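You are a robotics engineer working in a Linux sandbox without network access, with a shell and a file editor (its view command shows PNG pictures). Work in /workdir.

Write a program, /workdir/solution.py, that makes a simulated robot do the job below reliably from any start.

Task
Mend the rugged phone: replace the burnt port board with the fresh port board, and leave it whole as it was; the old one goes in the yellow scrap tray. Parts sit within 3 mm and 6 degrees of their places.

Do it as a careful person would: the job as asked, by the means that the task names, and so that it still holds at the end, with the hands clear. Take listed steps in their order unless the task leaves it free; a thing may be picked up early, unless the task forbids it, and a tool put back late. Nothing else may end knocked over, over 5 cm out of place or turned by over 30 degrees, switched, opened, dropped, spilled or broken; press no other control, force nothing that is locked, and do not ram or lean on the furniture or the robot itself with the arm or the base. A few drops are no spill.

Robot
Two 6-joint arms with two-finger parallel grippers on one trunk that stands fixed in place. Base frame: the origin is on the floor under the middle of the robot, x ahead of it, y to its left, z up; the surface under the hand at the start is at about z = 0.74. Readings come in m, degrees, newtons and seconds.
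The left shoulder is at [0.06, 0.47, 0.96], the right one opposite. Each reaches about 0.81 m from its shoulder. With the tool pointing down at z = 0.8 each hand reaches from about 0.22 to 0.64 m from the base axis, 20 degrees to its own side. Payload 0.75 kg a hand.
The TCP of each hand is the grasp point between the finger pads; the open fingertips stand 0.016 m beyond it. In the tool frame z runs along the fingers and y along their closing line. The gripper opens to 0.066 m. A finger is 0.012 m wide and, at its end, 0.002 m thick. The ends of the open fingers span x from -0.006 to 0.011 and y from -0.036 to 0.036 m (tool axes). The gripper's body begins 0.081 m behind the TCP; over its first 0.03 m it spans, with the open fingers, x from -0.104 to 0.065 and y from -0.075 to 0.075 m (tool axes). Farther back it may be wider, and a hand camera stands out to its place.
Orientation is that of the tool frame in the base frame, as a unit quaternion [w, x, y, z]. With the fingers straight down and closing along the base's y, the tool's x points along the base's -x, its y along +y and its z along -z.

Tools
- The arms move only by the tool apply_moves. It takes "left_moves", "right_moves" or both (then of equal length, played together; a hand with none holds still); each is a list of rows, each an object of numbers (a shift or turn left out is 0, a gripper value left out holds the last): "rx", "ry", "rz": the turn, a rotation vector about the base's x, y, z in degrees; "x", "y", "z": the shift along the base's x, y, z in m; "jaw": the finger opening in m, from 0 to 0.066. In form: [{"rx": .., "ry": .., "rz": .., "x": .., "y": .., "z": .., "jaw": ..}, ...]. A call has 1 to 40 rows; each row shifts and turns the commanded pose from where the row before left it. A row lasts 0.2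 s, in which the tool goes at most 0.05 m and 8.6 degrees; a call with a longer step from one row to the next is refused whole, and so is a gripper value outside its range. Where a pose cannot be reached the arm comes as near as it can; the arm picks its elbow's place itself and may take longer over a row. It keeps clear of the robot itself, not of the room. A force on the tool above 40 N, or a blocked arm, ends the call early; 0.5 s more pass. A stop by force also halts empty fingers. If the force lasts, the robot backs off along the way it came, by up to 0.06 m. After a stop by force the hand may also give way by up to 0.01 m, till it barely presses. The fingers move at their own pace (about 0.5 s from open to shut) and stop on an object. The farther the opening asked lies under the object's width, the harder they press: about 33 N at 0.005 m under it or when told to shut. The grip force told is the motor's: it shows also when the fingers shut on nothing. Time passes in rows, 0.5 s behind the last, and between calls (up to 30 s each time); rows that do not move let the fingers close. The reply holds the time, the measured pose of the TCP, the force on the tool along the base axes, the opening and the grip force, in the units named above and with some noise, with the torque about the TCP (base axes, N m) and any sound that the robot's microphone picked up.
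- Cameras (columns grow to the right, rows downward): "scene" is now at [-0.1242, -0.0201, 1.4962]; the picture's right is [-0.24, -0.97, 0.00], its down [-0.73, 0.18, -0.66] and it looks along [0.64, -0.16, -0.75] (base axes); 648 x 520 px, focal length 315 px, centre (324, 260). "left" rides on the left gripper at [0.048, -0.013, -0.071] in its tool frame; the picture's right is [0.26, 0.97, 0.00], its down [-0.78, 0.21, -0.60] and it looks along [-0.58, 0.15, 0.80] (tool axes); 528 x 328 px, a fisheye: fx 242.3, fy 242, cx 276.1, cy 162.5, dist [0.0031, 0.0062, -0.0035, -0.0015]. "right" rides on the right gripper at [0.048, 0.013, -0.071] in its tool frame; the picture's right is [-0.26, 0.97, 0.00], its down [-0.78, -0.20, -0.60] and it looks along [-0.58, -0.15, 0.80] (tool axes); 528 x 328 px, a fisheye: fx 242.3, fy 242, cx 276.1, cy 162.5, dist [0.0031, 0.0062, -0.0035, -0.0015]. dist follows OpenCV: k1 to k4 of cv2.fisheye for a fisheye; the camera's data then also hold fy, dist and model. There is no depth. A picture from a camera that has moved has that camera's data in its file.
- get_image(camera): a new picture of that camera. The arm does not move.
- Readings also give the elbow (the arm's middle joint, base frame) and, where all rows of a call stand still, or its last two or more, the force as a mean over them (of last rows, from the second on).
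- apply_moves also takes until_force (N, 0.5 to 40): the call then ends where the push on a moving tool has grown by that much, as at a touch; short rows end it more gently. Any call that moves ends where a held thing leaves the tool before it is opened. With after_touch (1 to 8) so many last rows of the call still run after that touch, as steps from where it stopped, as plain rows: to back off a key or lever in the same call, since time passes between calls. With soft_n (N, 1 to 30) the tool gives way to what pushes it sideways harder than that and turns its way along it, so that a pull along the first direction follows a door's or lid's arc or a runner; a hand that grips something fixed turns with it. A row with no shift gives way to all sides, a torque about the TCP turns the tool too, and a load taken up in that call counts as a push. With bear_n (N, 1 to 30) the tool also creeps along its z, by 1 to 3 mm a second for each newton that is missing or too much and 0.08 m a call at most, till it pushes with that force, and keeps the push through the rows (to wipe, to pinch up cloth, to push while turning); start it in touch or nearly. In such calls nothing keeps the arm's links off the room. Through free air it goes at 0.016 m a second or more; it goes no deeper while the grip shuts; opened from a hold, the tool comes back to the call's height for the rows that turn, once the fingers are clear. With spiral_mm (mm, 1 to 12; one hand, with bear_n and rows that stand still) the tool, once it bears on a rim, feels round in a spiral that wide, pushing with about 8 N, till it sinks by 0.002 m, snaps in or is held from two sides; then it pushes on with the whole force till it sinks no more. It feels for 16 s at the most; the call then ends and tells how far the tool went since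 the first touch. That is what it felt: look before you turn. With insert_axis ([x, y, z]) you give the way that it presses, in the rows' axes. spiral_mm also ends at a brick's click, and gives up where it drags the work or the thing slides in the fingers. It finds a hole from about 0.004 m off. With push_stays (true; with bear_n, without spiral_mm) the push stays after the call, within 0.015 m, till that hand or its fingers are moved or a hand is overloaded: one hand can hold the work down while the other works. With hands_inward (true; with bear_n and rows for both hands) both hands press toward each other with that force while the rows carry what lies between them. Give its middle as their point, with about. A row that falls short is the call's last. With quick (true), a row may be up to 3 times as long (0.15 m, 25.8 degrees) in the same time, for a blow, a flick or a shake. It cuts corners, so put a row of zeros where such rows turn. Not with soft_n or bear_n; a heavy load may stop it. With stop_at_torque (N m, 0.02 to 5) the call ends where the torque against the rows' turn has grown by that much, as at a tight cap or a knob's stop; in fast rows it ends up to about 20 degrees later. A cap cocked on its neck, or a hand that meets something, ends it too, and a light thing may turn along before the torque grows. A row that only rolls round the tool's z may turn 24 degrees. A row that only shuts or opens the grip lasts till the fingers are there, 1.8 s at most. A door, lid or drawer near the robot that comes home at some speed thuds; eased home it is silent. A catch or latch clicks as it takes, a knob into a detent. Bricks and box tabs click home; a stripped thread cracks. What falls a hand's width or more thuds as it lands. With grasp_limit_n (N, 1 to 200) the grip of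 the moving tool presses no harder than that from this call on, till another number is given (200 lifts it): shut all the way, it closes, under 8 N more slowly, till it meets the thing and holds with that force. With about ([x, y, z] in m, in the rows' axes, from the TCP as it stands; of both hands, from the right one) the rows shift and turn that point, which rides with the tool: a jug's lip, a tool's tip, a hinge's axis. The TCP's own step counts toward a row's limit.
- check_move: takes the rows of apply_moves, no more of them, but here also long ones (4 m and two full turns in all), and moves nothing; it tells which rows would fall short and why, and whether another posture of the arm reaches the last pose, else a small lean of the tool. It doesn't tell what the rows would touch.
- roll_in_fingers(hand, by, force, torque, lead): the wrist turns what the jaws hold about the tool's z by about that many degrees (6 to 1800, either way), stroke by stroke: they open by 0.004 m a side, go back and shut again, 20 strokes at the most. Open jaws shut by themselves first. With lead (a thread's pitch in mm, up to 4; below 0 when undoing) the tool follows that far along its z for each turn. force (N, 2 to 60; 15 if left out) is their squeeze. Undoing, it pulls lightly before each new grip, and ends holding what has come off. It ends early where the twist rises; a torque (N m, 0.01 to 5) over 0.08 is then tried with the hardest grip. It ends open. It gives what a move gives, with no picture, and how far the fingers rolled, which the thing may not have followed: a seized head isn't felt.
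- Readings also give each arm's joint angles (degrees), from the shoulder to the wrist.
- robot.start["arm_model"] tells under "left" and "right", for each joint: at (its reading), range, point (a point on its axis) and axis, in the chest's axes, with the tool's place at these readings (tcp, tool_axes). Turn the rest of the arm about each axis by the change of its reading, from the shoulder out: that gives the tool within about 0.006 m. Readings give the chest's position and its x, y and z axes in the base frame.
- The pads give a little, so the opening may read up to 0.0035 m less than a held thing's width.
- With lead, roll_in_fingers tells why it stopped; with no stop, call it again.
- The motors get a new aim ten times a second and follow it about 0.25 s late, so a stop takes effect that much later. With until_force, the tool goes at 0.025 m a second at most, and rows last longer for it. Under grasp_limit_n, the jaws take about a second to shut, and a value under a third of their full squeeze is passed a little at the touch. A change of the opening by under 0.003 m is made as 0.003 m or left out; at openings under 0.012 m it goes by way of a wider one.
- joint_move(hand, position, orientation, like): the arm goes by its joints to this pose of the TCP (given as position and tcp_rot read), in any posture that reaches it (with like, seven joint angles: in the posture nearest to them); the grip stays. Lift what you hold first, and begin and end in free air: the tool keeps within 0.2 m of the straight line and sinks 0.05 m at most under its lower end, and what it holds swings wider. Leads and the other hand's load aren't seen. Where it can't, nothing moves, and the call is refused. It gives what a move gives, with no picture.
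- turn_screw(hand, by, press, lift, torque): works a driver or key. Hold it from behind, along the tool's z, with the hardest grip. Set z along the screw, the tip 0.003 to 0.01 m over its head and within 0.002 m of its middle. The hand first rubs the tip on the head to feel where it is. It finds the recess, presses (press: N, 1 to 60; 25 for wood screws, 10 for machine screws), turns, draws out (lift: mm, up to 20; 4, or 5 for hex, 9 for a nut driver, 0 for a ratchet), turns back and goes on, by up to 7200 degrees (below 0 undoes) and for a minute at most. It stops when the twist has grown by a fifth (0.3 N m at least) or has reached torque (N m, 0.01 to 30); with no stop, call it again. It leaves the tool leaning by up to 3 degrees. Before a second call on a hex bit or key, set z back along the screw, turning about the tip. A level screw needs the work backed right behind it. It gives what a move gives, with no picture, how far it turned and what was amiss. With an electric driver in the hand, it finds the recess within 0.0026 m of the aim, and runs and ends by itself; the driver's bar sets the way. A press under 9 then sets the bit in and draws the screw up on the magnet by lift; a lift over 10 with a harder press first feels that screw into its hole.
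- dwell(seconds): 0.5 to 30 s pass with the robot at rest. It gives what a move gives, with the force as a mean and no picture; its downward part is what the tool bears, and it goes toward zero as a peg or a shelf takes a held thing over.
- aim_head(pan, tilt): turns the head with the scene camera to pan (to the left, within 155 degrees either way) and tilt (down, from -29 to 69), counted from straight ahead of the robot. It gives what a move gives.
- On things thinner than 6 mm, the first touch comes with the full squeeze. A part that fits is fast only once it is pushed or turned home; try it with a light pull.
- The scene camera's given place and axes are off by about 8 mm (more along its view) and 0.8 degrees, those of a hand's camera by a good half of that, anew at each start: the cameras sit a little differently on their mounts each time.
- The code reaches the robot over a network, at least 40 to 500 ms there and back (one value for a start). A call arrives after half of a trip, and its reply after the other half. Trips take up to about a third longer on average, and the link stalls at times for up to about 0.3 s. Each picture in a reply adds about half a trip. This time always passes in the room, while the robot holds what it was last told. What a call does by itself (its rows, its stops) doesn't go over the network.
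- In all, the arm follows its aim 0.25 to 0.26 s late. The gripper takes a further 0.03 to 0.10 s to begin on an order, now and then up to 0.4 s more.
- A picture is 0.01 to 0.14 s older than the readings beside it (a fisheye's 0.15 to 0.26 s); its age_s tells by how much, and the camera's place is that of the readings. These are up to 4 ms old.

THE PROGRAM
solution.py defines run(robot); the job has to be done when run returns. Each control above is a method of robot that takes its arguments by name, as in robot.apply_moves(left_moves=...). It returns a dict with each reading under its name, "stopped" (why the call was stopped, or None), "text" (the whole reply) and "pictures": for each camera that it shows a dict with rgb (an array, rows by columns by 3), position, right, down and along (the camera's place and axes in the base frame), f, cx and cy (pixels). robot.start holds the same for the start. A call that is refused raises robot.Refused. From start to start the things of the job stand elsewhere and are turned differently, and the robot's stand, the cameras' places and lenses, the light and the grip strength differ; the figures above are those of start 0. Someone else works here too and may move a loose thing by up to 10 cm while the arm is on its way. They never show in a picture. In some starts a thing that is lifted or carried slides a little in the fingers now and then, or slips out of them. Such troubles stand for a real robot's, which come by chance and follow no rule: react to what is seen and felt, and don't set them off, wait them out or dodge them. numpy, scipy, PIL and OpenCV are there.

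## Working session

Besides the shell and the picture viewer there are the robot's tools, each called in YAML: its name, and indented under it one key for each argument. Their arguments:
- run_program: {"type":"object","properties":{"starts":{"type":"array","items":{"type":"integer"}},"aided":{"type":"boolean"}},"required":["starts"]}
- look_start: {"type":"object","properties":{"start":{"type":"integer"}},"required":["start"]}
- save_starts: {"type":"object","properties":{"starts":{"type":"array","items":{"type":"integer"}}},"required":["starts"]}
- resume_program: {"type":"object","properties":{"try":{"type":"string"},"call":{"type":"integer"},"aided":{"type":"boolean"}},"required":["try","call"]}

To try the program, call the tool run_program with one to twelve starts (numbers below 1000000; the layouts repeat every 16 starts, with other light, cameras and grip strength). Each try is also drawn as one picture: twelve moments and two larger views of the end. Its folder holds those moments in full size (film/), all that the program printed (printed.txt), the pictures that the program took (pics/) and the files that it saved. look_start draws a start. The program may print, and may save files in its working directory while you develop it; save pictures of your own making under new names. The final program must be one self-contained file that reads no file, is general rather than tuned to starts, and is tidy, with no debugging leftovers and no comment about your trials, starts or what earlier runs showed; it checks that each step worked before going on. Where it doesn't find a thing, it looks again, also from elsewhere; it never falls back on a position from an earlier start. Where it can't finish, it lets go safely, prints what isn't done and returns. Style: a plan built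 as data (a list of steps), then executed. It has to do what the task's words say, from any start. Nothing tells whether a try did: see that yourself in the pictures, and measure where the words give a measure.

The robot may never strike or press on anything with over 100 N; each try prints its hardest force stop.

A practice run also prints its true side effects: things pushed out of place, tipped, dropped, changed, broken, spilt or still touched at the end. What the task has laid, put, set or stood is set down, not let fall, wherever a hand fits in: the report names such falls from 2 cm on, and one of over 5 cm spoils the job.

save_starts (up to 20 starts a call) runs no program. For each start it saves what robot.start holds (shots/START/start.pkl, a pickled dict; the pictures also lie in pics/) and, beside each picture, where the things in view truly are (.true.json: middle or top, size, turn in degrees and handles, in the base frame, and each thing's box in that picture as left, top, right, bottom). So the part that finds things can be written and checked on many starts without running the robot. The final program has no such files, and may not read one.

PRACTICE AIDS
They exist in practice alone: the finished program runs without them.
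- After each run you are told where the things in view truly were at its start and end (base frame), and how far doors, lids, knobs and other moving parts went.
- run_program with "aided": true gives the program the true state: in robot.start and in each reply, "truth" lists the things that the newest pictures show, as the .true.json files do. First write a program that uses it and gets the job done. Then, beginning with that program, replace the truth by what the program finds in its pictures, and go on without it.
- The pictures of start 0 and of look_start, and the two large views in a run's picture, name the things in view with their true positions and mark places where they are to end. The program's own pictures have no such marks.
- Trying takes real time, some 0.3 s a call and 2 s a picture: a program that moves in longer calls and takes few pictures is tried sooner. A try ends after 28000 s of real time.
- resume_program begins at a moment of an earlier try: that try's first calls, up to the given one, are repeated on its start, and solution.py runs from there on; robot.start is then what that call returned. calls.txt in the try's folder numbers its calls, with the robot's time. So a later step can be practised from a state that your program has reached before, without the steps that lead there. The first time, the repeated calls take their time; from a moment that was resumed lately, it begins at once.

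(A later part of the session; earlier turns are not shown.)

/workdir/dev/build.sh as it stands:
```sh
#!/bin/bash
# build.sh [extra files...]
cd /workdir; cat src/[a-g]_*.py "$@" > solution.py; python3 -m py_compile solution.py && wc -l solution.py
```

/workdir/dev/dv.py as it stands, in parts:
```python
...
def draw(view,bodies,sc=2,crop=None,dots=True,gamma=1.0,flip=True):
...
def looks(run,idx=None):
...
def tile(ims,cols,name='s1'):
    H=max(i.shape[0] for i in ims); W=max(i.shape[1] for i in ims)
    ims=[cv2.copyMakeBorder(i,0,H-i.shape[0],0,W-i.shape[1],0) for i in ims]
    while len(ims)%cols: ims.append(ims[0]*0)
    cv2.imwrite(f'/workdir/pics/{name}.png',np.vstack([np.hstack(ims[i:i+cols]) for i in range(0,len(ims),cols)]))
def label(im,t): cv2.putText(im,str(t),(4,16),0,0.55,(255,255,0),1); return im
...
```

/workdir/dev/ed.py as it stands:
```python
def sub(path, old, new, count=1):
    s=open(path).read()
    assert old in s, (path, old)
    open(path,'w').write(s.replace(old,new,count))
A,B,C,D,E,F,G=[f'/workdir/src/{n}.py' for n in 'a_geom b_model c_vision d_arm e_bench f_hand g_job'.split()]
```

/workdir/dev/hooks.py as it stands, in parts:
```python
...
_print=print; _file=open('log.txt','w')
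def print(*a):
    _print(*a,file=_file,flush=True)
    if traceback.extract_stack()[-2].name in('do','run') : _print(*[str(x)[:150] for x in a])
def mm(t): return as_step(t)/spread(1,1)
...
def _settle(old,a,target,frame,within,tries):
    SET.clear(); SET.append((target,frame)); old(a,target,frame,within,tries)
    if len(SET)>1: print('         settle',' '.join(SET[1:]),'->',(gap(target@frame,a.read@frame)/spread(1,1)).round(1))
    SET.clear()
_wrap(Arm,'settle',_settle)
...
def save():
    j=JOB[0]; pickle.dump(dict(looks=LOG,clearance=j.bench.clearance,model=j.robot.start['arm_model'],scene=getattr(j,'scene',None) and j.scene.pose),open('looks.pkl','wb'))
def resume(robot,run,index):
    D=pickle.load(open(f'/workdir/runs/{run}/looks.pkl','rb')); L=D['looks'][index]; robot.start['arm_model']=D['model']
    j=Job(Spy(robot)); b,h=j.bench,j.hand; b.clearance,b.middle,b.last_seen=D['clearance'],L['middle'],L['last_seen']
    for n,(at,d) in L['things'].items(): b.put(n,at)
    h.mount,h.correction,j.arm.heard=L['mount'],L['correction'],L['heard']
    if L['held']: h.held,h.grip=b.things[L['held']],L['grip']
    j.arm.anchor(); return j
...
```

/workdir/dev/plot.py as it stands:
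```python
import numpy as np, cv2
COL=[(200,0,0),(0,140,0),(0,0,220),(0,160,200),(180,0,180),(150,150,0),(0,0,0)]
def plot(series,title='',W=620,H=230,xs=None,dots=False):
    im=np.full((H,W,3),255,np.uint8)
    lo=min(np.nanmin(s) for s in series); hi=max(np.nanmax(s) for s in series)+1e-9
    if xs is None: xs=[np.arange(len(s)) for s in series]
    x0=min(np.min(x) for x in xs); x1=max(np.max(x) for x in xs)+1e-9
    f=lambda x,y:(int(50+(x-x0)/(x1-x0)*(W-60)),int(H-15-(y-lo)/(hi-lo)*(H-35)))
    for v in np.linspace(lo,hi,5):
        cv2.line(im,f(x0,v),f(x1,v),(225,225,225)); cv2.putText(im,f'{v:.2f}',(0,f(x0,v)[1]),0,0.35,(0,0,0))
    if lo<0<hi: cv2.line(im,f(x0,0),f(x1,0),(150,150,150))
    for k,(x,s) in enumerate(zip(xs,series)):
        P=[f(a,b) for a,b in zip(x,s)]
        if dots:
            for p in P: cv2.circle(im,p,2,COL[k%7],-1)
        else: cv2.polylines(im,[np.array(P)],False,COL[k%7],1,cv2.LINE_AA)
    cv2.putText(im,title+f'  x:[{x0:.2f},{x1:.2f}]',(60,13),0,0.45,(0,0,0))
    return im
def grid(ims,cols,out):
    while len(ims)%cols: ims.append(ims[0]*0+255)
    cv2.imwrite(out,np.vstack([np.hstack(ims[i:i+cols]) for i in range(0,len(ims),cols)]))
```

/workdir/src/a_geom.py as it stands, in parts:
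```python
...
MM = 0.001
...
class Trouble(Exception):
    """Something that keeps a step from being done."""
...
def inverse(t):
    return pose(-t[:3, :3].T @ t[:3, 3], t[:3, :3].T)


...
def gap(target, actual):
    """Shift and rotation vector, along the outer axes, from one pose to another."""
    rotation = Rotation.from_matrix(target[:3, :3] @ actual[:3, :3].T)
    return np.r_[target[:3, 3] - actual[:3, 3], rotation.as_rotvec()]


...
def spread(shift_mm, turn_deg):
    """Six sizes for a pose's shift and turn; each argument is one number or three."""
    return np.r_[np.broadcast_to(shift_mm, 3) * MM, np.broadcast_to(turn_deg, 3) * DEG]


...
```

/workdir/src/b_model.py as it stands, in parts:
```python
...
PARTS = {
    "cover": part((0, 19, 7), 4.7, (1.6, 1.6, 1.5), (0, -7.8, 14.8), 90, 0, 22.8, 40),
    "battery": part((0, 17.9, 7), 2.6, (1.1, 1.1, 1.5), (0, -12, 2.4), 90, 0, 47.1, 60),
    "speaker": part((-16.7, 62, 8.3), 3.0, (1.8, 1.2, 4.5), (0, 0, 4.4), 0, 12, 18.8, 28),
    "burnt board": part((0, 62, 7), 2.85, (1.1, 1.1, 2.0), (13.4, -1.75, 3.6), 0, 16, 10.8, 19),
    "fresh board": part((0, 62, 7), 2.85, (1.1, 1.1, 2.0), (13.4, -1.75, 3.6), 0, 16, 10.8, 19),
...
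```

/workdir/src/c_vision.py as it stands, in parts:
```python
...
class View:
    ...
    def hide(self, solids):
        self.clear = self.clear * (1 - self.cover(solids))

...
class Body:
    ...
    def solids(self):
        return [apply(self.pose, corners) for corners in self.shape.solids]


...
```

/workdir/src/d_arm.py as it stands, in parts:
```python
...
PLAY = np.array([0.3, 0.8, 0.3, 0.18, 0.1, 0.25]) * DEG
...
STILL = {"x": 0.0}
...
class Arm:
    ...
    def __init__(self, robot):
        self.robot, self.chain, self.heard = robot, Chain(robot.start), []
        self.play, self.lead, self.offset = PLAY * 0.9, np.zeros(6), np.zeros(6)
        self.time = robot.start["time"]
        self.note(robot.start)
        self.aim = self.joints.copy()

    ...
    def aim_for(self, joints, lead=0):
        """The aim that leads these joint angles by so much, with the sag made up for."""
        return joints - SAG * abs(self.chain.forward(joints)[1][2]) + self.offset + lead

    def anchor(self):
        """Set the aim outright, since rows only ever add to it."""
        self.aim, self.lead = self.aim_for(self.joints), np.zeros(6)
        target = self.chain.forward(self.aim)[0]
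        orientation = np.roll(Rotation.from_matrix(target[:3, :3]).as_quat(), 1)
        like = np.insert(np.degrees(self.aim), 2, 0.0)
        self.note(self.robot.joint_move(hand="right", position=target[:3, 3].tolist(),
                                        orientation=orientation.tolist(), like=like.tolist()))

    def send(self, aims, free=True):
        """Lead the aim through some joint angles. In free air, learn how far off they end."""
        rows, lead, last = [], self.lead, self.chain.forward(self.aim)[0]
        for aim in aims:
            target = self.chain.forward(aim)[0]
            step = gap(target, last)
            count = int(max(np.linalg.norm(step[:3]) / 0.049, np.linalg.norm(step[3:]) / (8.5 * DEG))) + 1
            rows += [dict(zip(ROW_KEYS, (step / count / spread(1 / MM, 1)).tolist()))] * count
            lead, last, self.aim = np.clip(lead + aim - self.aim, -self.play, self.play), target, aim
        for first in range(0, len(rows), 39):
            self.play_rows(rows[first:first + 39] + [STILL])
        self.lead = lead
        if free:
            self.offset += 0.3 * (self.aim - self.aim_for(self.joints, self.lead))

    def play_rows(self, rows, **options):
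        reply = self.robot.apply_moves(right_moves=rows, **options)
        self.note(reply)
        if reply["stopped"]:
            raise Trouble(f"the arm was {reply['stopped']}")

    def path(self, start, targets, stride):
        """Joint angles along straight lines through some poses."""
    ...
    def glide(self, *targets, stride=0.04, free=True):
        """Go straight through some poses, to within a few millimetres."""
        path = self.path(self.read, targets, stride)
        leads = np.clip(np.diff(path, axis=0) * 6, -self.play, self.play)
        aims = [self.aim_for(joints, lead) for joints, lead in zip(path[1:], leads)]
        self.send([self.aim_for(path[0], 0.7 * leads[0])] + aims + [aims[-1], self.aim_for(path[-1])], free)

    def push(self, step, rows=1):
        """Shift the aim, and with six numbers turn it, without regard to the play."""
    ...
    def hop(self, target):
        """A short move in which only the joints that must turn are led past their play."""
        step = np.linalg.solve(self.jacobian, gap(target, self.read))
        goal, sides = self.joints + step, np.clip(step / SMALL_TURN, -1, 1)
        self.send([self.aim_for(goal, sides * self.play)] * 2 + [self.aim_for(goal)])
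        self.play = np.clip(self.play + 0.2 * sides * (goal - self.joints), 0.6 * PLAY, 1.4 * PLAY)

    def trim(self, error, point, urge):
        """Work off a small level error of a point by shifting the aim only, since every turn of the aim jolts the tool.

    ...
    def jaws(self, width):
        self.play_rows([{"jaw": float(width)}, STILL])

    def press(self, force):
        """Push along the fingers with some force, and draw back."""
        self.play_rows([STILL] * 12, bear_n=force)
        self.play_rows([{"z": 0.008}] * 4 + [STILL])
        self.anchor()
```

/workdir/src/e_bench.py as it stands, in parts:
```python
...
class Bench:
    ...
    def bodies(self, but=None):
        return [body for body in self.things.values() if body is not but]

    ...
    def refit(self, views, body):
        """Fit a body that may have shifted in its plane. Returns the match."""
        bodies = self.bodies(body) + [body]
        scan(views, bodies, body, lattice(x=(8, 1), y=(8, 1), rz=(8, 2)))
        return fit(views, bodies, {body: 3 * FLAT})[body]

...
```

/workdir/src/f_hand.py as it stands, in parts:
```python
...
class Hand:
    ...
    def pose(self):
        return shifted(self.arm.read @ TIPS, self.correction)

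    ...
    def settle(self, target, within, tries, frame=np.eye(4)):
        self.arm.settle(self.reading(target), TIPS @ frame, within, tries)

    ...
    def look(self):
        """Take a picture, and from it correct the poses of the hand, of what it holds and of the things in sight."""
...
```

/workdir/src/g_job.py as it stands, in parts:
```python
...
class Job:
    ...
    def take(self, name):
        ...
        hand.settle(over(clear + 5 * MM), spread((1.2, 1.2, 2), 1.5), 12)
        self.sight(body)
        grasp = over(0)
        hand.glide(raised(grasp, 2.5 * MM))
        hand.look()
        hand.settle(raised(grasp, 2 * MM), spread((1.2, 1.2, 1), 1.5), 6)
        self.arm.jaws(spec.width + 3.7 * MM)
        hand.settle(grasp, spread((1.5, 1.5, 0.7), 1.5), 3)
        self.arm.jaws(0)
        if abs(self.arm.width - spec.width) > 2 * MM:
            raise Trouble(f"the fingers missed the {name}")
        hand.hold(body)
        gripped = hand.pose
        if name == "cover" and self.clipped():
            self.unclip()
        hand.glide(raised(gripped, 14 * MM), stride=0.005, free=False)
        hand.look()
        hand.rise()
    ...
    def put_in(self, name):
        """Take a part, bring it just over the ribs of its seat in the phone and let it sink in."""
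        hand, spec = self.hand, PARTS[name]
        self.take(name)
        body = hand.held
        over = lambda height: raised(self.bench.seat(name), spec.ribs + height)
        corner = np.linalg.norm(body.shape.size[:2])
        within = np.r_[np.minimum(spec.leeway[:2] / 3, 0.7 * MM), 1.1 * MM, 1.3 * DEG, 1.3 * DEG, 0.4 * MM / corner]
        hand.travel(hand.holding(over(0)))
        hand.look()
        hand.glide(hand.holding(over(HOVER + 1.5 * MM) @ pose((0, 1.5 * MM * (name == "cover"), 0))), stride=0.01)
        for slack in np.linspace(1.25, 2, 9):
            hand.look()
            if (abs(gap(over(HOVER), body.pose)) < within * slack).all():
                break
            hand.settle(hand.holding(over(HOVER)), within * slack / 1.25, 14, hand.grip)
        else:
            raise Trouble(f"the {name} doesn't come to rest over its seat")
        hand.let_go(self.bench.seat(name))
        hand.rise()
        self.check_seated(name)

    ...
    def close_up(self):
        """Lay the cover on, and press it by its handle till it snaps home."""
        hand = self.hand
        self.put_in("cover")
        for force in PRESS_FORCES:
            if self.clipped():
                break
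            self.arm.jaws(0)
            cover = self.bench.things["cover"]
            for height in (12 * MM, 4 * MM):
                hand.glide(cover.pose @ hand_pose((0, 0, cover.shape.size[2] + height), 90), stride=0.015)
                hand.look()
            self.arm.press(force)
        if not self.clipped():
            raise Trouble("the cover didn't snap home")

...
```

View /workdir/pics/s1.png

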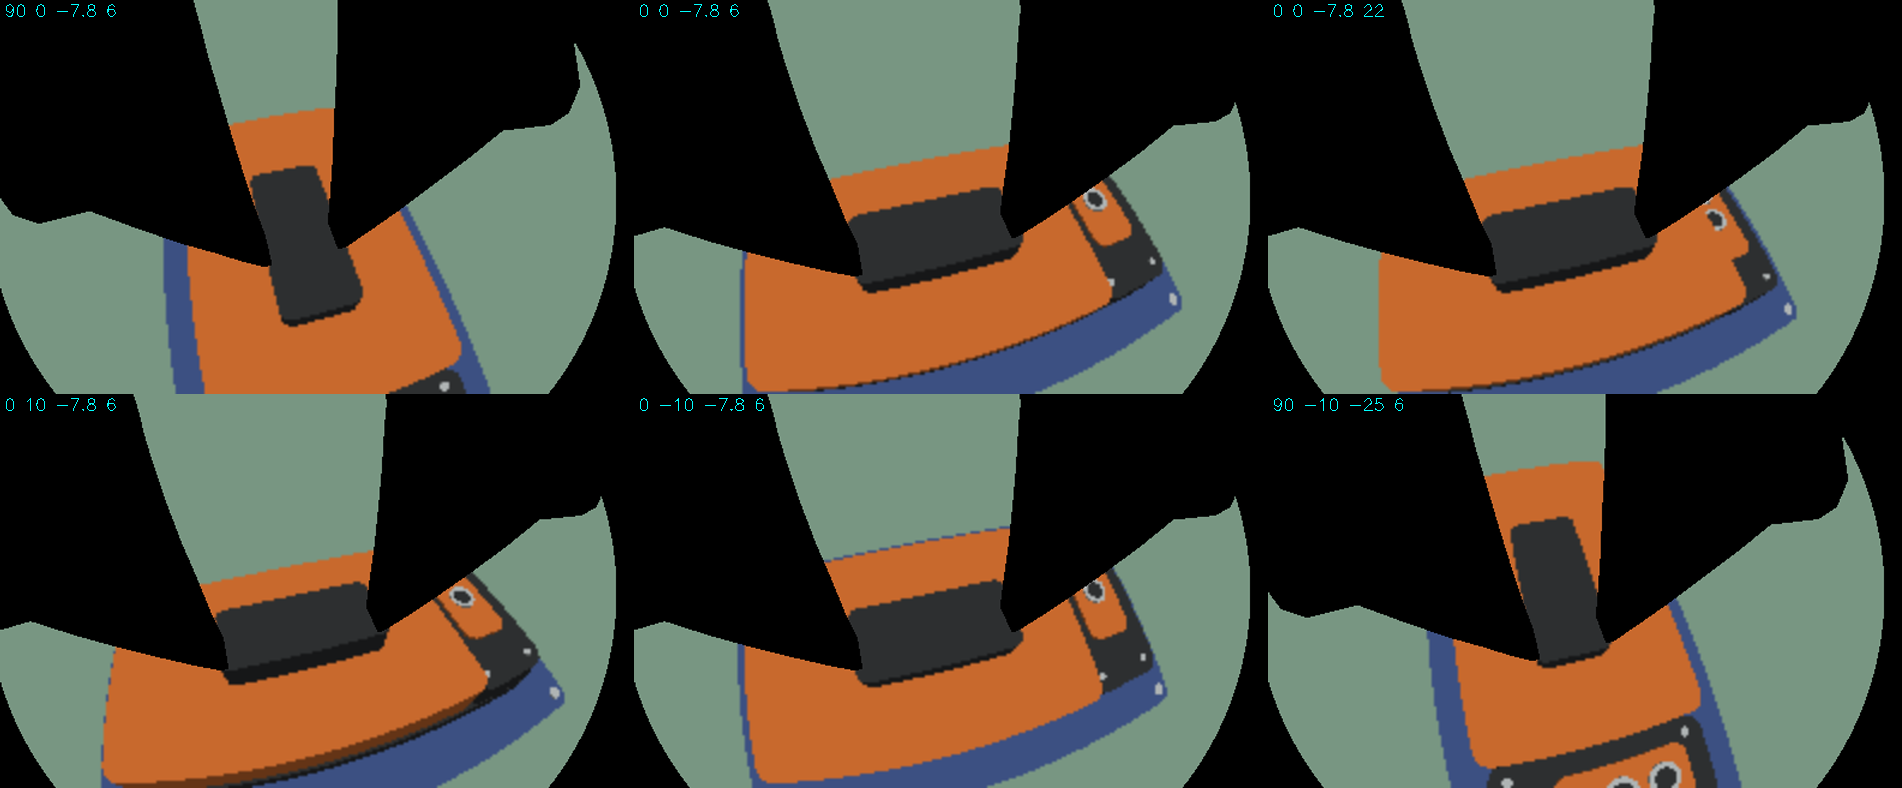

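```bash
cd /workdir && sed -n 112,123p runs/032_start18/calls.txt; cat > /tmp/x.py <<'EOF'
def run(robot):
    j=resume(robot,'032_start18',35); h,a=j.hand,j.arm; body=j.bench.things['burnt board']; spec=PARTS['burnt board']
    try:
        for limit,off in ((8,2.0),(8,-2.0),(8,2.8),(15,2.0),(15,2.8),(200,1.5),(200,2.2)):
            h.look()
            g=body.pose@pose((0,off*MM,0))@spec.grasp
            a.jaws(spec.opening)
            h.settle(g,spread((1.5,0.3,0.7),1.5),8)
            h.look(); before=body.pose; r0=a.read; t=a.time
            a.play_rows([{"jaw":0.0},STILL],grasp_limit_n=limit)
            v=h.look(); j.bench.refit([v],body)
            _print(limit,off,'hand',mm(inverse(before@spec.grasp)@h.pose)[:3].round(1),'arm moved',(gap(a.read,r0)/MM)[:3].round(1),'w',a.width,'board',mm(inverse(j.bench.things['phone'].pose)@body.pose)[[0,1,5]].round(1),'t %.1f'%(a.time-t))
            a.jaws(spec.opening)
    finally: save()
EOF
dev/build.sh dev/hooks.py /tmp/x.py
```

```text
112 164.1 s get_image
113 166.3 s apply_moves
114 166.5 s get_image
115 168.5 s apply_moves
116 170.0 s apply_moves
117 171.3 s apply_moves
118 172.8 s apply_moves
119 173.9 s apply_moves
120 174.1 s get_image
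121 176.8 s apply_moves
122 176.9 s get_image
123 179.4 s apply_moves
1495 solution.py
```

resume_program:
  try: "032_start18"
  call: 114
  aided: true

```text
start 18: the program ran to its end; ended at 248 s after 72 calls; force stops 0; side effects: rugged burnt is still touched; picture: runs/033_start18/film.png
truly, at the start (base frame, m): fresh port board middle [0.354, -0.047, 0.756], turned -153.0 degrees; orange back cover middle [0.5, -0.116, 0.768], turned 180.0 degrees; yellow scrap tray top [0.357, -0.163, 0.744], turned -176.0 degrees; board rest middle [0.354, -0.047, 0.746], turned -153.0 degrees; yellow scrap tray middle [0.357, -0.163, 0.752], turned -176.0 degrees; rugged phone middle [0.5, -0.135, 0.759], turned 180.0 degrees; leaflet middle [0.527, -0.493, 0.873], turned -174.0 degrees
truly, at the end (base frame, m): fresh port board middle [0.354, -0.047, 0.756], turned -153.0 degrees; speaker module middle [0.422, -0.09, 0.744], turned -180.0 degrees; large battery middle [0.479, -0.285, 0.745], turned 105.0 degrees; orange back cover middle [0.61, -0.248, 0.751], turned 150.0 degrees; burnt port board middle [0.501, -0.072, 0.761], turned -180.0 degrees; yellow scrap tray top [0.356, -0.165, 0.744], turned -177.0 degrees; rugged phone middle [0.5, -0.135, 0.759], turned 180.0 degrees; board rest middle [0.354, -0.047, 0.746], turned -153.0 degrees; yellow scrap tray middle [0.356, -0.165, 0.752], turned -177.0 degrees; yellow plug middle [0.822, -0.133, 0.745], turned -180.0 degrees; yellow lead middle [0.85, -0.042, 0.743]; yellow plug middle [0.878, -0.133, 0.745], turned 180.0 degrees; blue plug middle [0.922, -0.129, 0.744], turned -180.0 degrees; leaflet middle [0.527, -0.493, 0.873], turned -174.0 degrees; blue lead middle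 [0.95, -0.041, 0.742]
8 2.0 hand [-1.3  0.6 -0.3] arm moved [ 1.1 -1.2  0.3] w 0.0115 board [ 0.1 62.4  0.8] t 2.3
8 -2.0 hand [-0.7 -0.7 -0.4] arm moved [ 0.2 -0.2  0.1] w 0.0115 board [-0.4 61.6 -0.2] t 2.4
8 2.8 hand [-0.8  0.2 -0.6] arm moved [ 0.5 -1.1  0.2] w 0.0115 board [ 0.4 62.4  0.1] t 2.3
15 2.0 hand [-2.4  0.9 -0. ] arm moved [ 1.4 -2.1  0.4] w 0.0112 board [ 0.4 62.4  0.1] t 2.4
15 2.8 hand [-1.6  0.2  0.1] arm moved [ 0.7 -2.3 -0.3] w 0.0114 board [ 0.3 62.4  0.4] t 2.6
200 1.5 hand [-1.4  1.  -0.4] arm moved [ 0.2 -1.8  0.7] w 0.0109 board [ 0.2 62.4  0.2] t 2.0
200 2.2 hand [-0.9  0.2 -0.2] arm moved [ 1.4 -2.5  0.1] w 0.0109 board [ 0.4 62.4  0.3] t 2.0
```

```bash
cd /workdir && python3 - <<'EOF'
import re,glob
for f in sorted(glob.glob('runs/03[012]_*/log.txt')):
    out=[]; cur=None; prev=''
    for l in open(f):
        if re.match(r' *\d+ #\d+ L\d+ ',l): prev=l.split()[3]
        if ' put_in tips' in l and cur is None: cur=[]
        if cur is not None and 'settle' in l: cur.append(len(l.split('->')[0].split())-1)
        if 'RELEASE' in l and cur is not None:
            v=[float(x) for x in re.findall(r'-?\d+\.?\d*',l.split('[')[1])]
            out.append(f"{l.split()[1][:3]}{cur} {v[0]:.1f},{v[1]:.1f}"); cur=None
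    print(f[5:16],' '.join(out)[:200])
EOF
```

```text
030_start16 
030_start21 fre[4, 1] 0.3,-0.3 spe[5] -0.3,0.2 bat[3] -0.2,0.4 cov[4] 0.1,0.3
031_start16 fre[14] 0.2,0.1 spe[7] 0.3,0.2 bat[4] -0.2,-0.1 cov[4] -0.4,0.3
031_start17 fre[5] 0.0,0.3 spe[4] 0.3,0.2 bat[6] 0.1,-0.0 cov[6] -0.4,-0.1
031_start18 fre[4] 0.2,0.2 spe[5] 0.0,0.2
031_start19 fre[2] 0.2,-0.2 spe[9] -0.2,0.0 bat[3] 0.2,0.1 cov[3] -0.4,0.2
031_start20 fre[7] -0.2,0.2 spe[] 0.7,0.3
031_start22 fre[3] -0.4,0.3 spe[3] 0.2,-0.4 spe[] 0.6,0.1 spe[2] 0.1,0.1 spe[3] 0.6,0.0 bat[4, 5] -0.3,-0.3 cov[5] 0.0,0.4
032_start18 
032_start19 fre[10] 0.3,0.0 spe[1] -0.0,-0.1 bat[3, 4] 0.1,0.5 cov[3] -0.1,0.5
032_start20 fre[4] 0.0,0.3 spe[14, 1] -0.2,0.0 bat[5] 0.2,-0.3 cov[8, 2, 3, 2, 12, 2, 14, 2, 4, 14, 1, 11, 14, 14, 14, 14, 14, 14, 14, 14, 14, 14, 14, 14, 14, 14, 14, 14, 14, 14] 0.6,0.6
032_start23 fre[5] -0.4,-0.2 spe[6] 0.1,0.4 bat[5, 2] 0.0,-0.2 cov[5] -0.3,-0.3
```

```bash
cd /workdir && python3 - <<'EOF'
exec(open('dev/ed.py').read())
sub(B,'(0, -7.8, 14.8), 90, 0, 22.8, 40)','(0, -7.8, 14.8), 0, 0, 50.8, 62)')
sub(G,'cover.shape.size[2] + height), 90), stride','cover.shape.size[2] + height)), stride')
sub(D,'''    def press(self, force):''','''    def grip(self):
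        """Shut gently, so that the arm gives way to a part that is off centre, and then squeeze."""
        for limit in (8, 200):
            self.play_rows([{"jaw": 0.0}, STILL], grasp_limit_n=limit)

    def press(self, force):''')
sub(G,'''        self.arm.jaws(0)
        if abs(self.arm.width''','''        self.arm.grip()
        if abs(self.arm.width''')
sub(D,'''        self.play, self.lead, self.offset = PLAY * 0.9, np.zeros(6), np.zeros(6)
''','''        self.play, self.lead, self.offset, self.free_offset = PLAY * 0.9, np.zeros(6), np.zeros(6), np.zeros(6)
''')
sub(D,'''            self.offset += 0.3 * (self.aim - self.aim_for(self.joints, self.lead))
''','''            self.offset = self.offset + 0.3 * (self.aim - self.aim_for(self.joints, self.lead))
''')
sub(D,'''self.aim_for(path[-1])], free)
''','''self.aim_for(path[-1])], free)
        self.free_offset = self.offset
''')
sub(D,'''0.6 * PLAY, 1.4 * PLAY)
''','''0.6 * PLAY, 1.4 * PLAY)
        if np.linalg.norm(self.jacobian[:3] @ (self.offset - self.free_offset)) > 7 * MM:
            raise Trouble("something holds the hand back")
''')
sub(D,'''        self.aim, self.lead = self.aim_for(self.joints), np.zeros(6)
''','''        self.offset, self.lead = self.free_offset, np.zeros(6)
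        self.aim = self.aim_for(self.joints)
''')
sub(G,'np.linspace(1.25, 2, 9)','np.linspace(1.25, 1.7, 4)')
H='/workdir/dev/hooks.py'
sub(H,"round(1))\n    SET.clear()","round(1),'wind %.1f'%(np.linalg.norm(a.jacobian[:3]@(a.offset-a.free_offset))/MM))\n    SET.clear()")
EOF
dev/build.sh dev/hooks.py
```

```text
1490 solution.py
```

run_program:
  starts: [18,20,24,25]
  aided: true

```text
start 18: the program ran to its end; ended at 405 s after 283 calls; force stops 0; side effects: none; picture: runs/034_start18/film.png
truly, at the start (base frame, m): fresh port board middle [0.354, -0.047, 0.756], turned -153.0 degrees; orange back cover middle [0.5, -0.116, 0.768], turned 180.0 degrees; yellow scrap tray top [0.357, -0.163, 0.744], turned -176.0 degrees; board rest middle [0.354, -0.047, 0.746], turned -153.0 degrees; yellow scrap tray middle [0.357, -0.163, 0.752], turned -176.0 degrees; rugged phone middle [0.5, -0.135, 0.759], turned 180.0 degrees; leaflet middle [0.527, -0.493, 0.873], turned -174.0 degrees
truly, at the end (base frame, m): fresh port board middle [0.499, -0.073, 0.761], turned -180.0 degrees; orange back cover middle [0.5, -0.116, 0.768], turned 180.0 degrees; burnt port board middle [0.356, -0.163, 0.748], turned -177.0 degrees; yellow scrap tray top [0.357, -0.163, 0.744], turned -176.0 degrees; yellow scrap tray middle [0.357, -0.163, 0.752], turned -176.0 degrees; board rest middle [0.354, -0.047, 0.746], turned -153.0 degrees; rugged phone middle [0.5, -0.135, 0.759], turned 180.0 degrees; leaflet middle [0.527, -0.493, 0.873], turned -174.0 degrees
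The phone is mended, and the burnt board lies in the tray.

start 20: the program ran to its end; ended at 491 s after 296 calls; force stops 0; side effects: none; picture: runs/034_start20/film.png
truly, at the start (base frame, m): fresh port board middle [0.337, -0.024, 0.756], turned 173.0 degrees; orange back cover middle [0.5, -0.116, 0.768], turned 180.0 degrees; yellow scrap tray top [0.35, -0.205, 0.744], turned -180.0 degrees; board rest middle [0.337, -0.024, 0.746], turned 173.0 degrees; rugged phone middle [0.5, -0.135, 0.759], turned 180.0 degrees; yellow scrap tray middle [0.35, -0.205, 0.752], turned -180.0 degrees; leaflet middle [0.515, -0.484, 0.873], turned 176.0 degrees
truly, at the end (base frame, m): fresh port board middle [0.501, -0.073, 0.761], turned 179.0 degrees; orange back cover middle [0.5, -0.115, 0.768], turned 180.0 degrees; burnt port board middle [0.347, -0.204, 0.748], turned 180.0 degrees; yellow scrap tray top [0.35, -0.205, 0.744], turned -180.0 degrees; yellow scrap tray middle [0.35, -0.205, 0.752], turned -180.0 degrees; board rest middle [0.337, -0.024, 0.746], turned 173.0 degrees; rugged phone middle [0.5, -0.135, 0.759], turned -180.0 degrees; leaflet middle [0.515, -0.484, 0.873], turned 176.0 degrees
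The phone is mended, and the burnt board lies in the tray.

start 24: the program ran to its end; ended at 376 s after 293 calls; force stops 0; side effects: none; picture: runs/034_start24/film.png
truly, at the start (base frame, m): fresh port board middle [0.374, -0.074, 0.756], turned -177.0 degrees; orange back cover middle [0.5, -0.116, 0.768], turned 180.0 degrees; yellow scrap tray top [0.35, -0.205, 0.744], turned -180.0 degrees; yellow scrap tray middle [0.35, -0.205, 0.752], turned -180.0 degrees; rugged phone middle [0.5, -0.135, 0.759], turned 180.0 degrees; leaflet middle [0.497, -0.483, 0.873], turned 176.0 degrees; board rest middle [0.374, -0.074, 0.746], turned -177.0 degrees
truly, at the end (base frame, m): fresh port board middle [0.501, -0.073, 0.761], turned 180.0 degrees; orange back cover middle [0.5, -0.115, 0.768], turned 180.0 degrees; burnt port board middle [0.349, -0.205, 0.748], turned -180.0 degrees; yellow scrap tray top [0.35, -0.205, 0.744], turned 180.0 degrees; board rest middle [0.374, -0.074, 0.746], turned -177.0 degrees; yellow scrap tray middle [0.35, -0.205, 0.752], turned 180.0 degrees; rugged phone middle [0.5, -0.135, 0.759], turned 180.0 degrees; leaflet middle [0.497, -0.483, 0.873], turned 176.0 degrees
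The phone is mended, and the burnt board lies in the tray.

start 25: the program ran to its end; ended at 491 s after 306 calls; force stops 0; side effects: none; picture: runs/034_start25/film.png
truly, at the start (base frame, m): fresh port board middle [0.345, -0.08, 0.756], turned 170.0 degrees; orange back cover middle [0.5, -0.116, 0.768], turned 180.0 degrees; yellow scrap tray top [0.35, -0.205, 0.744], turned -180.0 degrees; board rest middle [0.345, -0.08, 0.746], turned 170.0 degrees; rugged phone middle [0.5, -0.135, 0.759], turned 180.0 degrees; yellow scrap tray middle [0.35, -0.205, 0.752], turned -180.0 degrees; leaflet middle [0.543, -0.436, 0.873], turned 162.0 degrees
truly, at the end (base frame, m): fresh port board middle [0.5, -0.072, 0.761], turned -180.0 degrees; orange back cover middle [0.5, -0.115, 0.768], turned -180.0 degrees; burnt port board middle [0.351, -0.205, 0.748], turned 179.0 degrees; yellow scrap tray top [0.35, -0.205, 0.744], turned -180.0 degrees; board rest middle [0.345, -0.08, 0.746], turned 170.0 degrees; yellow scrap tray middle [0.35, -0.205, 0.752], turned -180.0 degrees; rugged phone middle [0.5, -0.135, 0.759], turned -180.0 degrees; leaflet middle [0.543, -0.436, 0.873], turned 162.0 degrees
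The phone is mended, and the burnt board lies in the tray.
```

```bash
cd /workdir; cp -r src old/src5; awk '/== take the cover/,/== take the battery/' runs/034_start20/log.txt | cut -c1-220; awk '/== press the cover/,0' runs/034_start20/log.txt | cut -c1-220;  grep -ho "wind [0-9.]*" runs/034*/log.txt | sort -k2 -n | tail -5; grep -c push runs/034*/log.txt; grep -h SLID runs/034*/log.txt | cut -c1-200; grep -h askew runs/034*/log.txt | cut -c1-200
```

```text
== take the cover off (t=23, call 12)
   32 #15 L2 take tips [ 2.3  9.6 53.3] dc [ 2.5  1.  -2.8  2.2 -2.   0.4] hold:0.99/172 phon:0.88/144 cove:0.99/220
   35 #17 L3 take tips [ 0.4 11.1 35.8] dc [-0.4  0.4 -0.3  0.1  0.2  0. ] hold:0.99/168 phon:0.89/111 cove:0.99/217
         settle H-1.0,0.2,-2.2,-0.0 H-2.4,-0.0,-0.9,0.1 -> [-0.8 -0.4  0.7 -0.1  0.2 -0. ] wind 0.9
   40 #20 L4 take tips [ 0.3 11.6 32.8] dc [ 0.1 -0.2 -0.1 -0.1 -0.  -0. ] hold:0.99/168 phon:0.84/116 cove:0.98/218
   43 #22 L5 take tips [ 0.4 11.7 25.1] dc [ 0.  -0.2 -0.1 -0.   0.  -0. ] hold:0.99/151 phon:0.83/109 cove:0.97/214
         settle H-0.8,-0.2,-1.3,0.0 -> [ 0.6  0.7  0.8  0.2 -0.3  0.1] wind 0.4
         settle H0.8,0.9,-1.5,0.1 H-0.2,0.1,0.9,0.0 H1.0,0.1,0.7,0.1 -> [ 1.   0.3  0.5  0.1 -0.2  0. ] wind 1.8
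   55 #30 L6 hold tips [-1.6 11.4 21.6] dc [-0.2  0.3  0.1  0.  -0.  -0. ] hold:0.98/136 phon:0.79/116 cove:0.93/195
         push [0.  1.5] read [ 505.5 -120.   784.9] twist -0.57 w 0.0507
         push [0.  0.9] read [ 505.5 -119.9  784.9] twist -0.82 w 0.0507
         push [2.5 0. ] read [ 505.5 -120.   785. ] twist -0.88 w 0.0507
         push [2.5 0. ] read [ 505.6 -119.9  785. ] twist -0.75 w 0.0507
         push [2.5 0. ] read [ 505.4 -120.   785.1] twist -0.82 w 0.0507
       heard: pop
         push [2.5 0. ] read [ 505.5 -120.2  786.6] twist -0.62 w 0.0507
   68 #39 L7 take tips [-3.7 11.5 30.6] dc [-0.1 -0.2  0.  -0.1  0.  -0. ] cove:0.94/195 hold:0.78/108 phon:0.83/96
         held [-1.  -7.8 14.6] at [-2.8 19.2 16.  -0.3  0.4  0.3] w 0.0507 [([0.497, -0.116, 0.778], -180.0, 0)]
   77 #43 L8 lay_aside tips [-137.3   24.1   48.6] dc [ 0.4 -0.7  0.9 -1.5  1.  -1.3] cove:0.80/195 phon:0.81/134 batt:0.98/81 tray:1.00/116 boar:1.00/23
         held [-1.  -7.8 14.6] at [-129.8   22.6   33.9   -1.9   -0.3  -90.8] w 0.0507 [([0.37, -0.112, 0.795], 89.0, 2)]
   80 #45 L9 set_down tips [-138.4   25.3   13.1] dc [ 0.5 -0.6 -0.3 -0.2 -0.4 -0.4] cove:0.97/195 hold:1.00/23 phon:0.94/101 batt:1.00/12 tray:1.00/120 boar:0.96/28
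         held [-1.  -7.8 14.6] at [-130.6   24.1   -1.5   -0.    -0.5  -90.7] w 0.0507 [([0.37, -0.111, 0.76], 89.0, 1)]
   83 #47 L10 set_down tips [-138.7   27.3    6.6] dc [ 0.   0.2  0.1  0.  -0.  -0.1] cove:0.85/195 hold:1.00/43 phon:0.98/81 tray:0.93/133 boar:0.97/31
         held [-1.  -7.8 14.6] at [-130.9   26.2   -8.     0.2   -0.   -90.6] w 0.0507 [([0.37, -0.11, 0.753], 89.0, 0)]
         RELEASE cover [ 0.    0.    2.04  0.11 -0.13 -0.  ]
   88 #50 L11 set_down tips [-138.9   28.9   47.7] dc [-0.2  0.5 -0.  -0.   0.2  0.4] hold:1.00/60 phon:0.87/165 cove:0.98/289 batt:0.98/96 spea:0.69/16 tray:0.98/182 boar:1.00/34
== take the battery out (t=88, call 50)
== press the cover home (t=403, call 246)
  414 #249 L77 take tips [-138.2   27.4   52. ] dc [-0.3 -0.9  1.7 -2.1  0.6 -1. ] hold:0.98/66 phon:0.88/163 cove:0.98/279 batt:0.98/95 burn:0.95/92 tray:0.98/183 boar:0.97/30
  417 #251 L78 take tips [-135.8   25.4   14.9] dc [ 0.9 -0.3 -0.1 -0.1 -0.3 -0.4] hold:1.00/45 phon:0.94/106 cove:0.96/219 batt:1.00/16 burn:0.69/89 tray:0.98/178 boar:1.00/31
         settle H-2.0,0.7,1.7,0.7 H0.4,-1.6,-2.9,-0.1 -> [-0.6  0.7  1.5  0.2 -0.3  0.1] wind 0.5
  421 #254 L79 take tips [-137.2   25.5   15.2] dc [ 0.1  0.2  0.1 -0.  -0.  -0. ] hold:1.00/44 phon:0.95/105 cove:0.98/219 batt:1.00/15 burn:0.70/89 tray:0.99/179 boar:1.00/29
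  424 #256 L80 take tips [-137.7   25.3    5.3] dc [ 0.2 -0.1 -0.  -0.1 -0.1 -0.1] hold:1.00/42 phon:0.99/70 cove:0.98/214 burn:0.70/92 tray:0.98/179 boar:1.00/30
         settle H-0.3,0.3,1.5,0.4 -> [-0.   0.7 -0.6  0.1 -0.1 -0.2] wind 0.2
         settle H0.4,-0.1,-2.6,-0.1 -> [-0.2  0.4  0.2  0.1  0.   0.2] wind 0.3
  432 #262 L81 hold tips [-136.6   26.2    4.3] dc [ 0.5 -0.2 -0.6 -0.1 -0.2 -0.1] hold:0.98/45 phon:0.97/77 cove:0.95/190 burn:0.70/92 tray:0.96/167 boar:1.00/31
  436 #264 L82 take tips [-136.    27.3   19.6] dc [-0.2  0.1  0.1 -0.1  0.3  0.1] cove:0.95/190 phon:0.85/143 batt:1.00/30 burn:0.67/89 tray:1.00/124 boar:0.97/35
         held [ 0.3 -8.2 14.3] at [-127.7   27.5    5.3    0.2    0.2  -91.2] w 0.0507 [([0.371, -0.108, 0.767], 89.0, 1)]
  443 #267 L83 put_in tips [-0.7  9.  44.9] dc [-0.9 -0.5 -5.5  0.8 -0.2  2. ] cove:0.88/184 hold:0.99/86 phon:0.89/98
         held [ 0.3 -8.2 14.3] at [-1.3 17.3 30.7  0.3 -0.1  2.5] w 0.0507 [([0.498, -0.116, 0.798], -178.0, 2)]
  446 #269 L84 put_in tips [-0.5 11.5 28.2] dc [-0.4 -0.6  0.2 -0.2 -0.1 -0.1] cove:0.92/190 hold:1.00/84 phon:0.89/103
         held [ 0.3 -8.2 14.3] at [-0.8 19.7 13.8 -0.3 -0.1  0.2] w 0.0507 [([0.498, -0.113, 0.781], 180.0, 2)]
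         settle 0.8,-0.7,-0.8,-0.2 0.7,-0.8,-0.9,-0.2 0.5,-0.9,-1.0,-0.3 0.4,-0.8,-0.9,-0.3 0.6,0.2,-0.8,-0.3 -> [ 0.   0.3 -0.9  0.2  0.1 -0.2] wind 0.0
  453 #275 L85 put_in tips [ 0.2 10.8 28.2] dc [ 0.1  0.3 -0.   0.  -0.1  0.1] cove:0.94/190 hold:0.99/84 phon:0.88/110
         held [ 0.3 -8.2 14.3] at [-0.1 18.9 13.9 -0.2 -0.2  0.5] w 0.0507 [([0.499, -0.114, 0.781], 180.0, 2)]
         settle H0.1,0.1,-0.9,-0.5 H0.7,0.6,-1.4,-0.1 -> [ 0.1  0.5 -0.1  0.2 -0.1  0.1] wind 0.5
  458 #278 L86 put_in tips [ 0.2 10.4 27.6] dc [-0.1  0.1  0.1 -0.  -0.1  0. ] cove:0.97/190 hold:0.81/103 phon:0.86/103
         held [ 0.3 -8.2 14.3] at [-0.1 18.6 13.2 -0.2  0.1 -0.1] w 0.0507 [([0.499, -0.114, 0.78], 179.0, 2)]
         RELEASE cover [-0.14 -0.42  6.21 -0.23  0.09 -0.1 ]
  466 #283 L87 examine tips [ 0.3 12.1 51. ] dc [ 0.7  2.   4.5  1.  -0.4 -0.3] hold:0.85/177 phon:0.86/150 cove:0.99/229
  469 #285 L88 examine tips [-47.8  13.7  45.7] dc [-0.9 -0.3 -0.8 -0.2  0.2 -0.5] hold:0.79/263 phon:0.96/214 cove:1.00/279 burn:0.88/24 tray:0.91/101
         refit cover 0.32/495 [-3.6 24.3 16.7  0.   0.  -0.1] 
         refit_askew cover 0.98/487 [ 0.8 19.1  6.8 -0.6 -0.1 -0.8] [([0.5, -0.116, 0.77], 180.0, 0)]
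  474 #288 L89 close_up tips [ 2.9 18.  42.2] dc [ 0.6 -0.1  0.3  0.2  0.4  0.9] hold:0.72/130 phon:0.96/181 cove:0.98/166
  477 #290 L90 close_up tips [-0.1 17.5 32.3] dc [-0.2 -0.5 -0.4  0.   0.  -0.1] hold:0.74/125 phon:0.89/175 cove:0.94/160
       heard: snap
== draw the hand away (t=484, call 293)
The phone is mended, and the burnt board lies in the tray.
wind 1.5
wind 1.7
wind 1.8
wind 1.9
wind 2.4
runs/034_start18/log.txt:4
runs/034_start20/log.txt:6
runs/034_start24/log.txt:9
runs/034_start25/log.txt:6
         SLID [13.4 -1.8  6.5] at [-0.8 62.4 10.6 -0.2  0.2  0.1] w 0.0109 [([0.499, -0.072, 0.765], -180.0, 1)]
         SLID [ 1.  -7.2 13.2] at [-1.6 20.  18.4  0.1 -1.6  0.2] w 0.0508 [([0.498, -0.116, 0.778], 179.0, 2)]
         SLID [ 0.2 -7.5 14.5] at [  98.4 -124.6   36.     0.4   -0.5  -30.2] w 0.0508 [([0.599, -0.261, 0.798], 149.0, 0)]
         SLID [ -0.1 -11.6   7.1] at [ 1.3 19.1 27.8  0.  -0.8 -0.3] w 0.0472 [([0.501, -0.116, 0.783], 180.0, 1)]
         SLID [-0.2 -7.8 14.8] at [ 0.3 20.2 15.   0.7  0.2 -0.3] w 0.0508 [([0.5, -0.116, 0.776], 180.0, 1)]
         SLID [-0.2 -7.7 14.9] at [ 105.5 -120.3   37.     0.    -0.1  -30.1] w 0.0508 [([0.604, -0.254, 0.798], 150.0, 1)]
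         SLID [  0.2 -12.5   7.2] at [-79.5 128.9  36.   -0.3  -0.8 -74.5] w 0.0471 [([0.419, -0.008, 0.792], 106.0, 1)]
         refit_askew fresh board 0.85/238 [-0.3 61.8  7.   0.   0.   0.2] [([0.499, -0.073, 0.761], -180.0, 0)]
         refit_askew speaker 0.64/180 [-16.6  62.1   8.2   0.    0.    0.2] [([0.483, -0.073, 0.762], 180.0, 0)]
         refit_askew battery 0.87/412 [ 0.2 17.8  7.1  0.   0.  -0. ] [([0.5, -0.117, 0.762], 180.0, 0)]
         refit_askew cover 0.99/585 [ 0.8 18.6  7.1 -0.5 -0.  -0.2] [([0.5, -0.116, 0.77], 180.0, 0)]
         refit_askew fresh board 0.83/227 [ 0.2 61.9  7.   0.   0.  -0.8] [([0.5, -0.073, 0.761], 179.0, 0)]
         refit_askew speaker 0.69/177 [-16.4  61.7   8.4   0.    0.    0.4] [([0.483, -0.073, 0.762], 180.0, 0)]
         refit_askew battery 0.79/407 [ 0.2 17.8  7.1  0.   0.  -0.3] [([0.5, -0.117, 0.762], 180.0, 0)]
         refit_askew cover 0.98/487 [ 0.8 19.1  6.8 -0.6 -0.1 -0.8] [([0.5, -0.116, 0.77], 180.0, 0)]
         refit_askew fresh board 0.79/245 [ 0.  61.7  7.   0.  -0.  -0.5] [([0.5, -0.073, 0.761], 180.0, 0)]
         refit_askew speaker 0.88/185 [-14.9  61.5   8.2   0.   -0.    1.4] [([0.484, -0.073, 0.762], -179.0, 0)]
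         refit_askew battery 0.87/412 [-0.2 17.9  7.1  0.  -0.   0.2] [([0.499, -0.117, 0.762], -180.0, 0)]
         refit_askew cover 0.98/608 [-0.  18.8  7.5 -0.6  0.3  0.1] [([0.5, -0.116, 0.77], -180.0, 0)]
         refit_askew fresh board 0.86/236 [-0.2 62.2  7.   0.   0.  -0.1] [([0.5, -0.072, 0.761], -180.0, 0)]
         refit_askew speaker 0.67/186 [-16.2  61.7   8.2   0.    0.    0.5] [([0.483, -0.073, 0.762], -180.0, 0)]
         refit_askew battery 0.80/412 [ 0.2 18.   7.1  0.   0.   0.1] [([0.5, -0.117, 0.762], -180.0, 0)]
         refit_askew cover 0.98/568 [ 0.9 19.   6.9 -0.5 -0.1 -0.3] [([0.5, -0.116, 0.77], 180.0, 0)]
```

```bash
cd /workdir && for s in 18 24 25; do awk '/== press the cover/,0' runs/034_start$s/log.txt | grep -A1 -E "put_in|examine" | grep -v -E "settle|^--" | cut -c1-200; echo; done; cat > /tmp/c.py <<'EOF'
exec(open('dev/dv.py').read())
V=looks('034_start20',[83,86])
for v in V: v.hide(v.bench.things['cover'].solids())
tile([label(draw(v,v.bench.bodies(),sc=3.5,gamma=0.6,crop=(0,0,528,200)),v.tag) for v in V],1)
EOF
python3 /tmp/c.py
```

```text
  363 #254 L82 put_in tips [ 0.3  9.7 44.1] dc [-0.  -1.9 -3.8 -0.6  0.3  0.2] cove:0.93/269 hold:1.00/100 phon:0.80/131
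         held [ 1. -8. 14.] at [-0.9 17.5 30.  -0.7  0.4  1. ] w 0.0509 [([0.498, -0.116, 0.795], -180.0, 0)]
  365 #256 L83 put_in tips [ 0.4 13.3 27.7] dc [-0.2  0.4  1.3  0.  -0.2  0.1] cove:0.94/276 hold:0.97/101 phon:0.84/141
         held [ 1. -8. 14.] at [-0.5 21.3 13.7  0.1  0.1 -0.5] w 0.0509 [([0.499, -0.113, 0.777], 179.0, 1)]
  373 #263 L84 put_in tips [ 1.8 11.  27.7] dc [ 0.1 -0.1  0.2  0.1 -0.1 -0. ] cove:0.96/276 hold:0.73/131 phon:0.66/232
         held [ 1. -8. 14.] at [ 0.9 19.  13.6  0.  -0.1 -0.5] w 0.0509 [([0.5, -0.115, 0.777], 180.0, 1)]
  376 #265 L85 put_in tips [ 0.6 10.9 26.1] dc [ 0.   0.   0.2  0.1 -0.   0. ] cove:0.95/276 hold:0.73/131 phon:0.84/140
         held [ 1. -8. 14.] at [-0.5 18.9 12.   0.1 -0.   0.3] w 0.0509 [([0.499, -0.116, 0.775], -180.0, 1)]
  382 #270 L86 examine tips [-0.6 11.8 48.1] dc [ 0.5  1.2  0.8  0.1 -0.  -0.4] hold:0.91/197 phon:0.90/273 cove:0.99/311
  385 #272 L87 examine tips [-46.   13.   48.1] dc [-0.3  0.3 -0.6 -0.2 -0.1  0.3] hold:0.90/257 phon:0.97/218 cove:1.00/295 tray:1.00/65
         refit cover 0.29/578 [-3.9 23.9 16.7  0.  -0.   0.2] 

  337 #265 L82 put_in tips [ 2.7 12.7 47.6] dc [ 3.1 -1.6 -2.4 -1.  -0.2  0. ] cove:0.90/273 hold:0.96/115 phon:0.82/335 tray:0.32/19
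         held [-0.3 -8.  15.1] at [ 3.1 20.5 32.4 -0.8 -0.6  0.1] w 0.0508 [([0.502, -0.114, 0.796], -180.0, 1)]
  339 #267 L83 put_in tips [ 0.8 13.6 32.7] dc [-0.4 -0.3  0.7  0.  -0.3  0. ] cove:0.86/280 hold:0.79/138 phon:0.75/265 tray:0.00/20
         held [-0.3 -8.  15.1] at [ 1.2 21.6 17.6  0.2 -0.5  0. ] w 0.0508 [([0.5, -0.114, 0.781], 180.0, 1)]
  344 #271 L84 put_in tips [ 0.1 12.3 29.7] dc [-0.   0.8  1.2  0.4 -0.2  0.1] cove:0.95/280 hold:0.99/150 phon:0.81/221 tray:0.00/20
         SLID [-0.2 -7.8 14.8] at [ 0.3 20.2 15.   0.7  0.2 -0.3] w 0.0508 [([0.5, -0.116, 0.776], 180.0, 1)]
  346 #273 L85 put_in tips [-1.  11.4 27.2] dc [-0.2 -0.   0.1  0.   0.1  0.1] cove:0.94/280 hold:0.99/122 phon:0.93/127 tray:0.00/20
         held [-0.2 -7.8 14.8] at [-0.9 19.1 12.4 -0.   0.1  0.2] w 0.0508 [([0.499, -0.117, 0.774], -180.0, 1)]
  347 #275 L86 put_in tips [ 0.4 11.4 27.2] dc [ 0.3 -0.2 -0.1  0.   0.   0. ] cove:0.96/280 hold:0.99/128 phon:0.74/228 tray:0.00/19
         held [-0.2 -7.8 14.8] at [ 0.6 19.2 12.5  0.  -0.1 -0.1] w 0.0508 [([0.5, -0.116, 0.774], -180.0, 1)]
  354 #280 L87 examine tips [ 1.1 11.2 47.2] dc [-0.1  0.3 -0.6 -0.2 -0.4 -0.3] hold:0.99/208 phon:0.90/242 cove:0.96/314 tray:0.11/18
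  356 #282 L88 examine tips [-45.9  13.8  49. ] dc [ 0.3 -0.  -0.1 -0.1  0.1  0.2] hold:0.96/276 phon:0.97/211 cove:0.99/294 burn:0.91/45 tray:0.88/76 boar:0.95/43
         refit cover 0.23/608 [-4.9 24.2 16.7  0.  -0.  -0.8] 

  445 #279 L83 put_in tips [-3.9 11.8 45.3] dc [-0.1 -1.1  0.3 -1.7  1.  -0. ] cove:0.93/270 hold:0.99/101 phon:0.97/70 tray:0.00/12
         held [-0.3 -8.1 14.2] at [-4.  19.4 30.9 -1.9  1.4  0.6] w 0.0509 [([0.496, -0.116, 0.794], -180.0, 1)]
  448 #281 L84 put_in tips [ 0.6 10.9 27.5] dc [ 0.1 -0.5 -0.5  0.1  0.1 -0.2] cove:0.83/277 hold:0.97/66 phon:0.90/197
         held [-0.3 -8.1 14.2] at [ 0.9 19.  13.3 -0.   0.1 -0.7] w 0.0509 [([0.5, -0.116, 0.776], 179.0, 1)]
  452 #284 L85 put_in tips [ 0.5 10.7 27.8] dc [ 0.  -0.1  0.  -0.   0.1  0. ] cove:0.94/277 hold:0.97/66 phon:0.69/197
         held [-0.3 -8.1 14.2] at [ 0.8 18.8 13.6 -0.1  0.1 -0.5] w 0.0509 [([0.499, -0.116, 0.777], 180.0, 1)]
  457 #288 L86 put_in tips [-1. 11. 26.] dc [ 0.1  0.1 -0.2  0.   0.   0.1] cove:0.90/277 hold:0.69/94 phon:0.79/131
         held [-0.3 -8.1 14.2] at [-0.7 19.  11.8 -0.   0.2  0.3] w 0.0509 [([0.498, -0.116, 0.775], -180.0, 1)]
  465 #293 L87 examine tips [-1.  11.2 50.7] dc [ 0.4  0.1  0.5  0.2 -0.5 -0.4] hold:0.82/195 phon:0.93/242 cove:0.99/312
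  468 #295 L88 examine tips [-45.5  13.6  47.5] dc [-0.2 -0.7 -0.2 -0.3 -0.1 -0.2] hold:0.73/254 phon:0.97/224 cove:1.00/296 burn:0.78/32 tray:0.91/127
         refit cover 0.30/560 [-4.  24.6 16.7  0.   0.  -0. ] 
```

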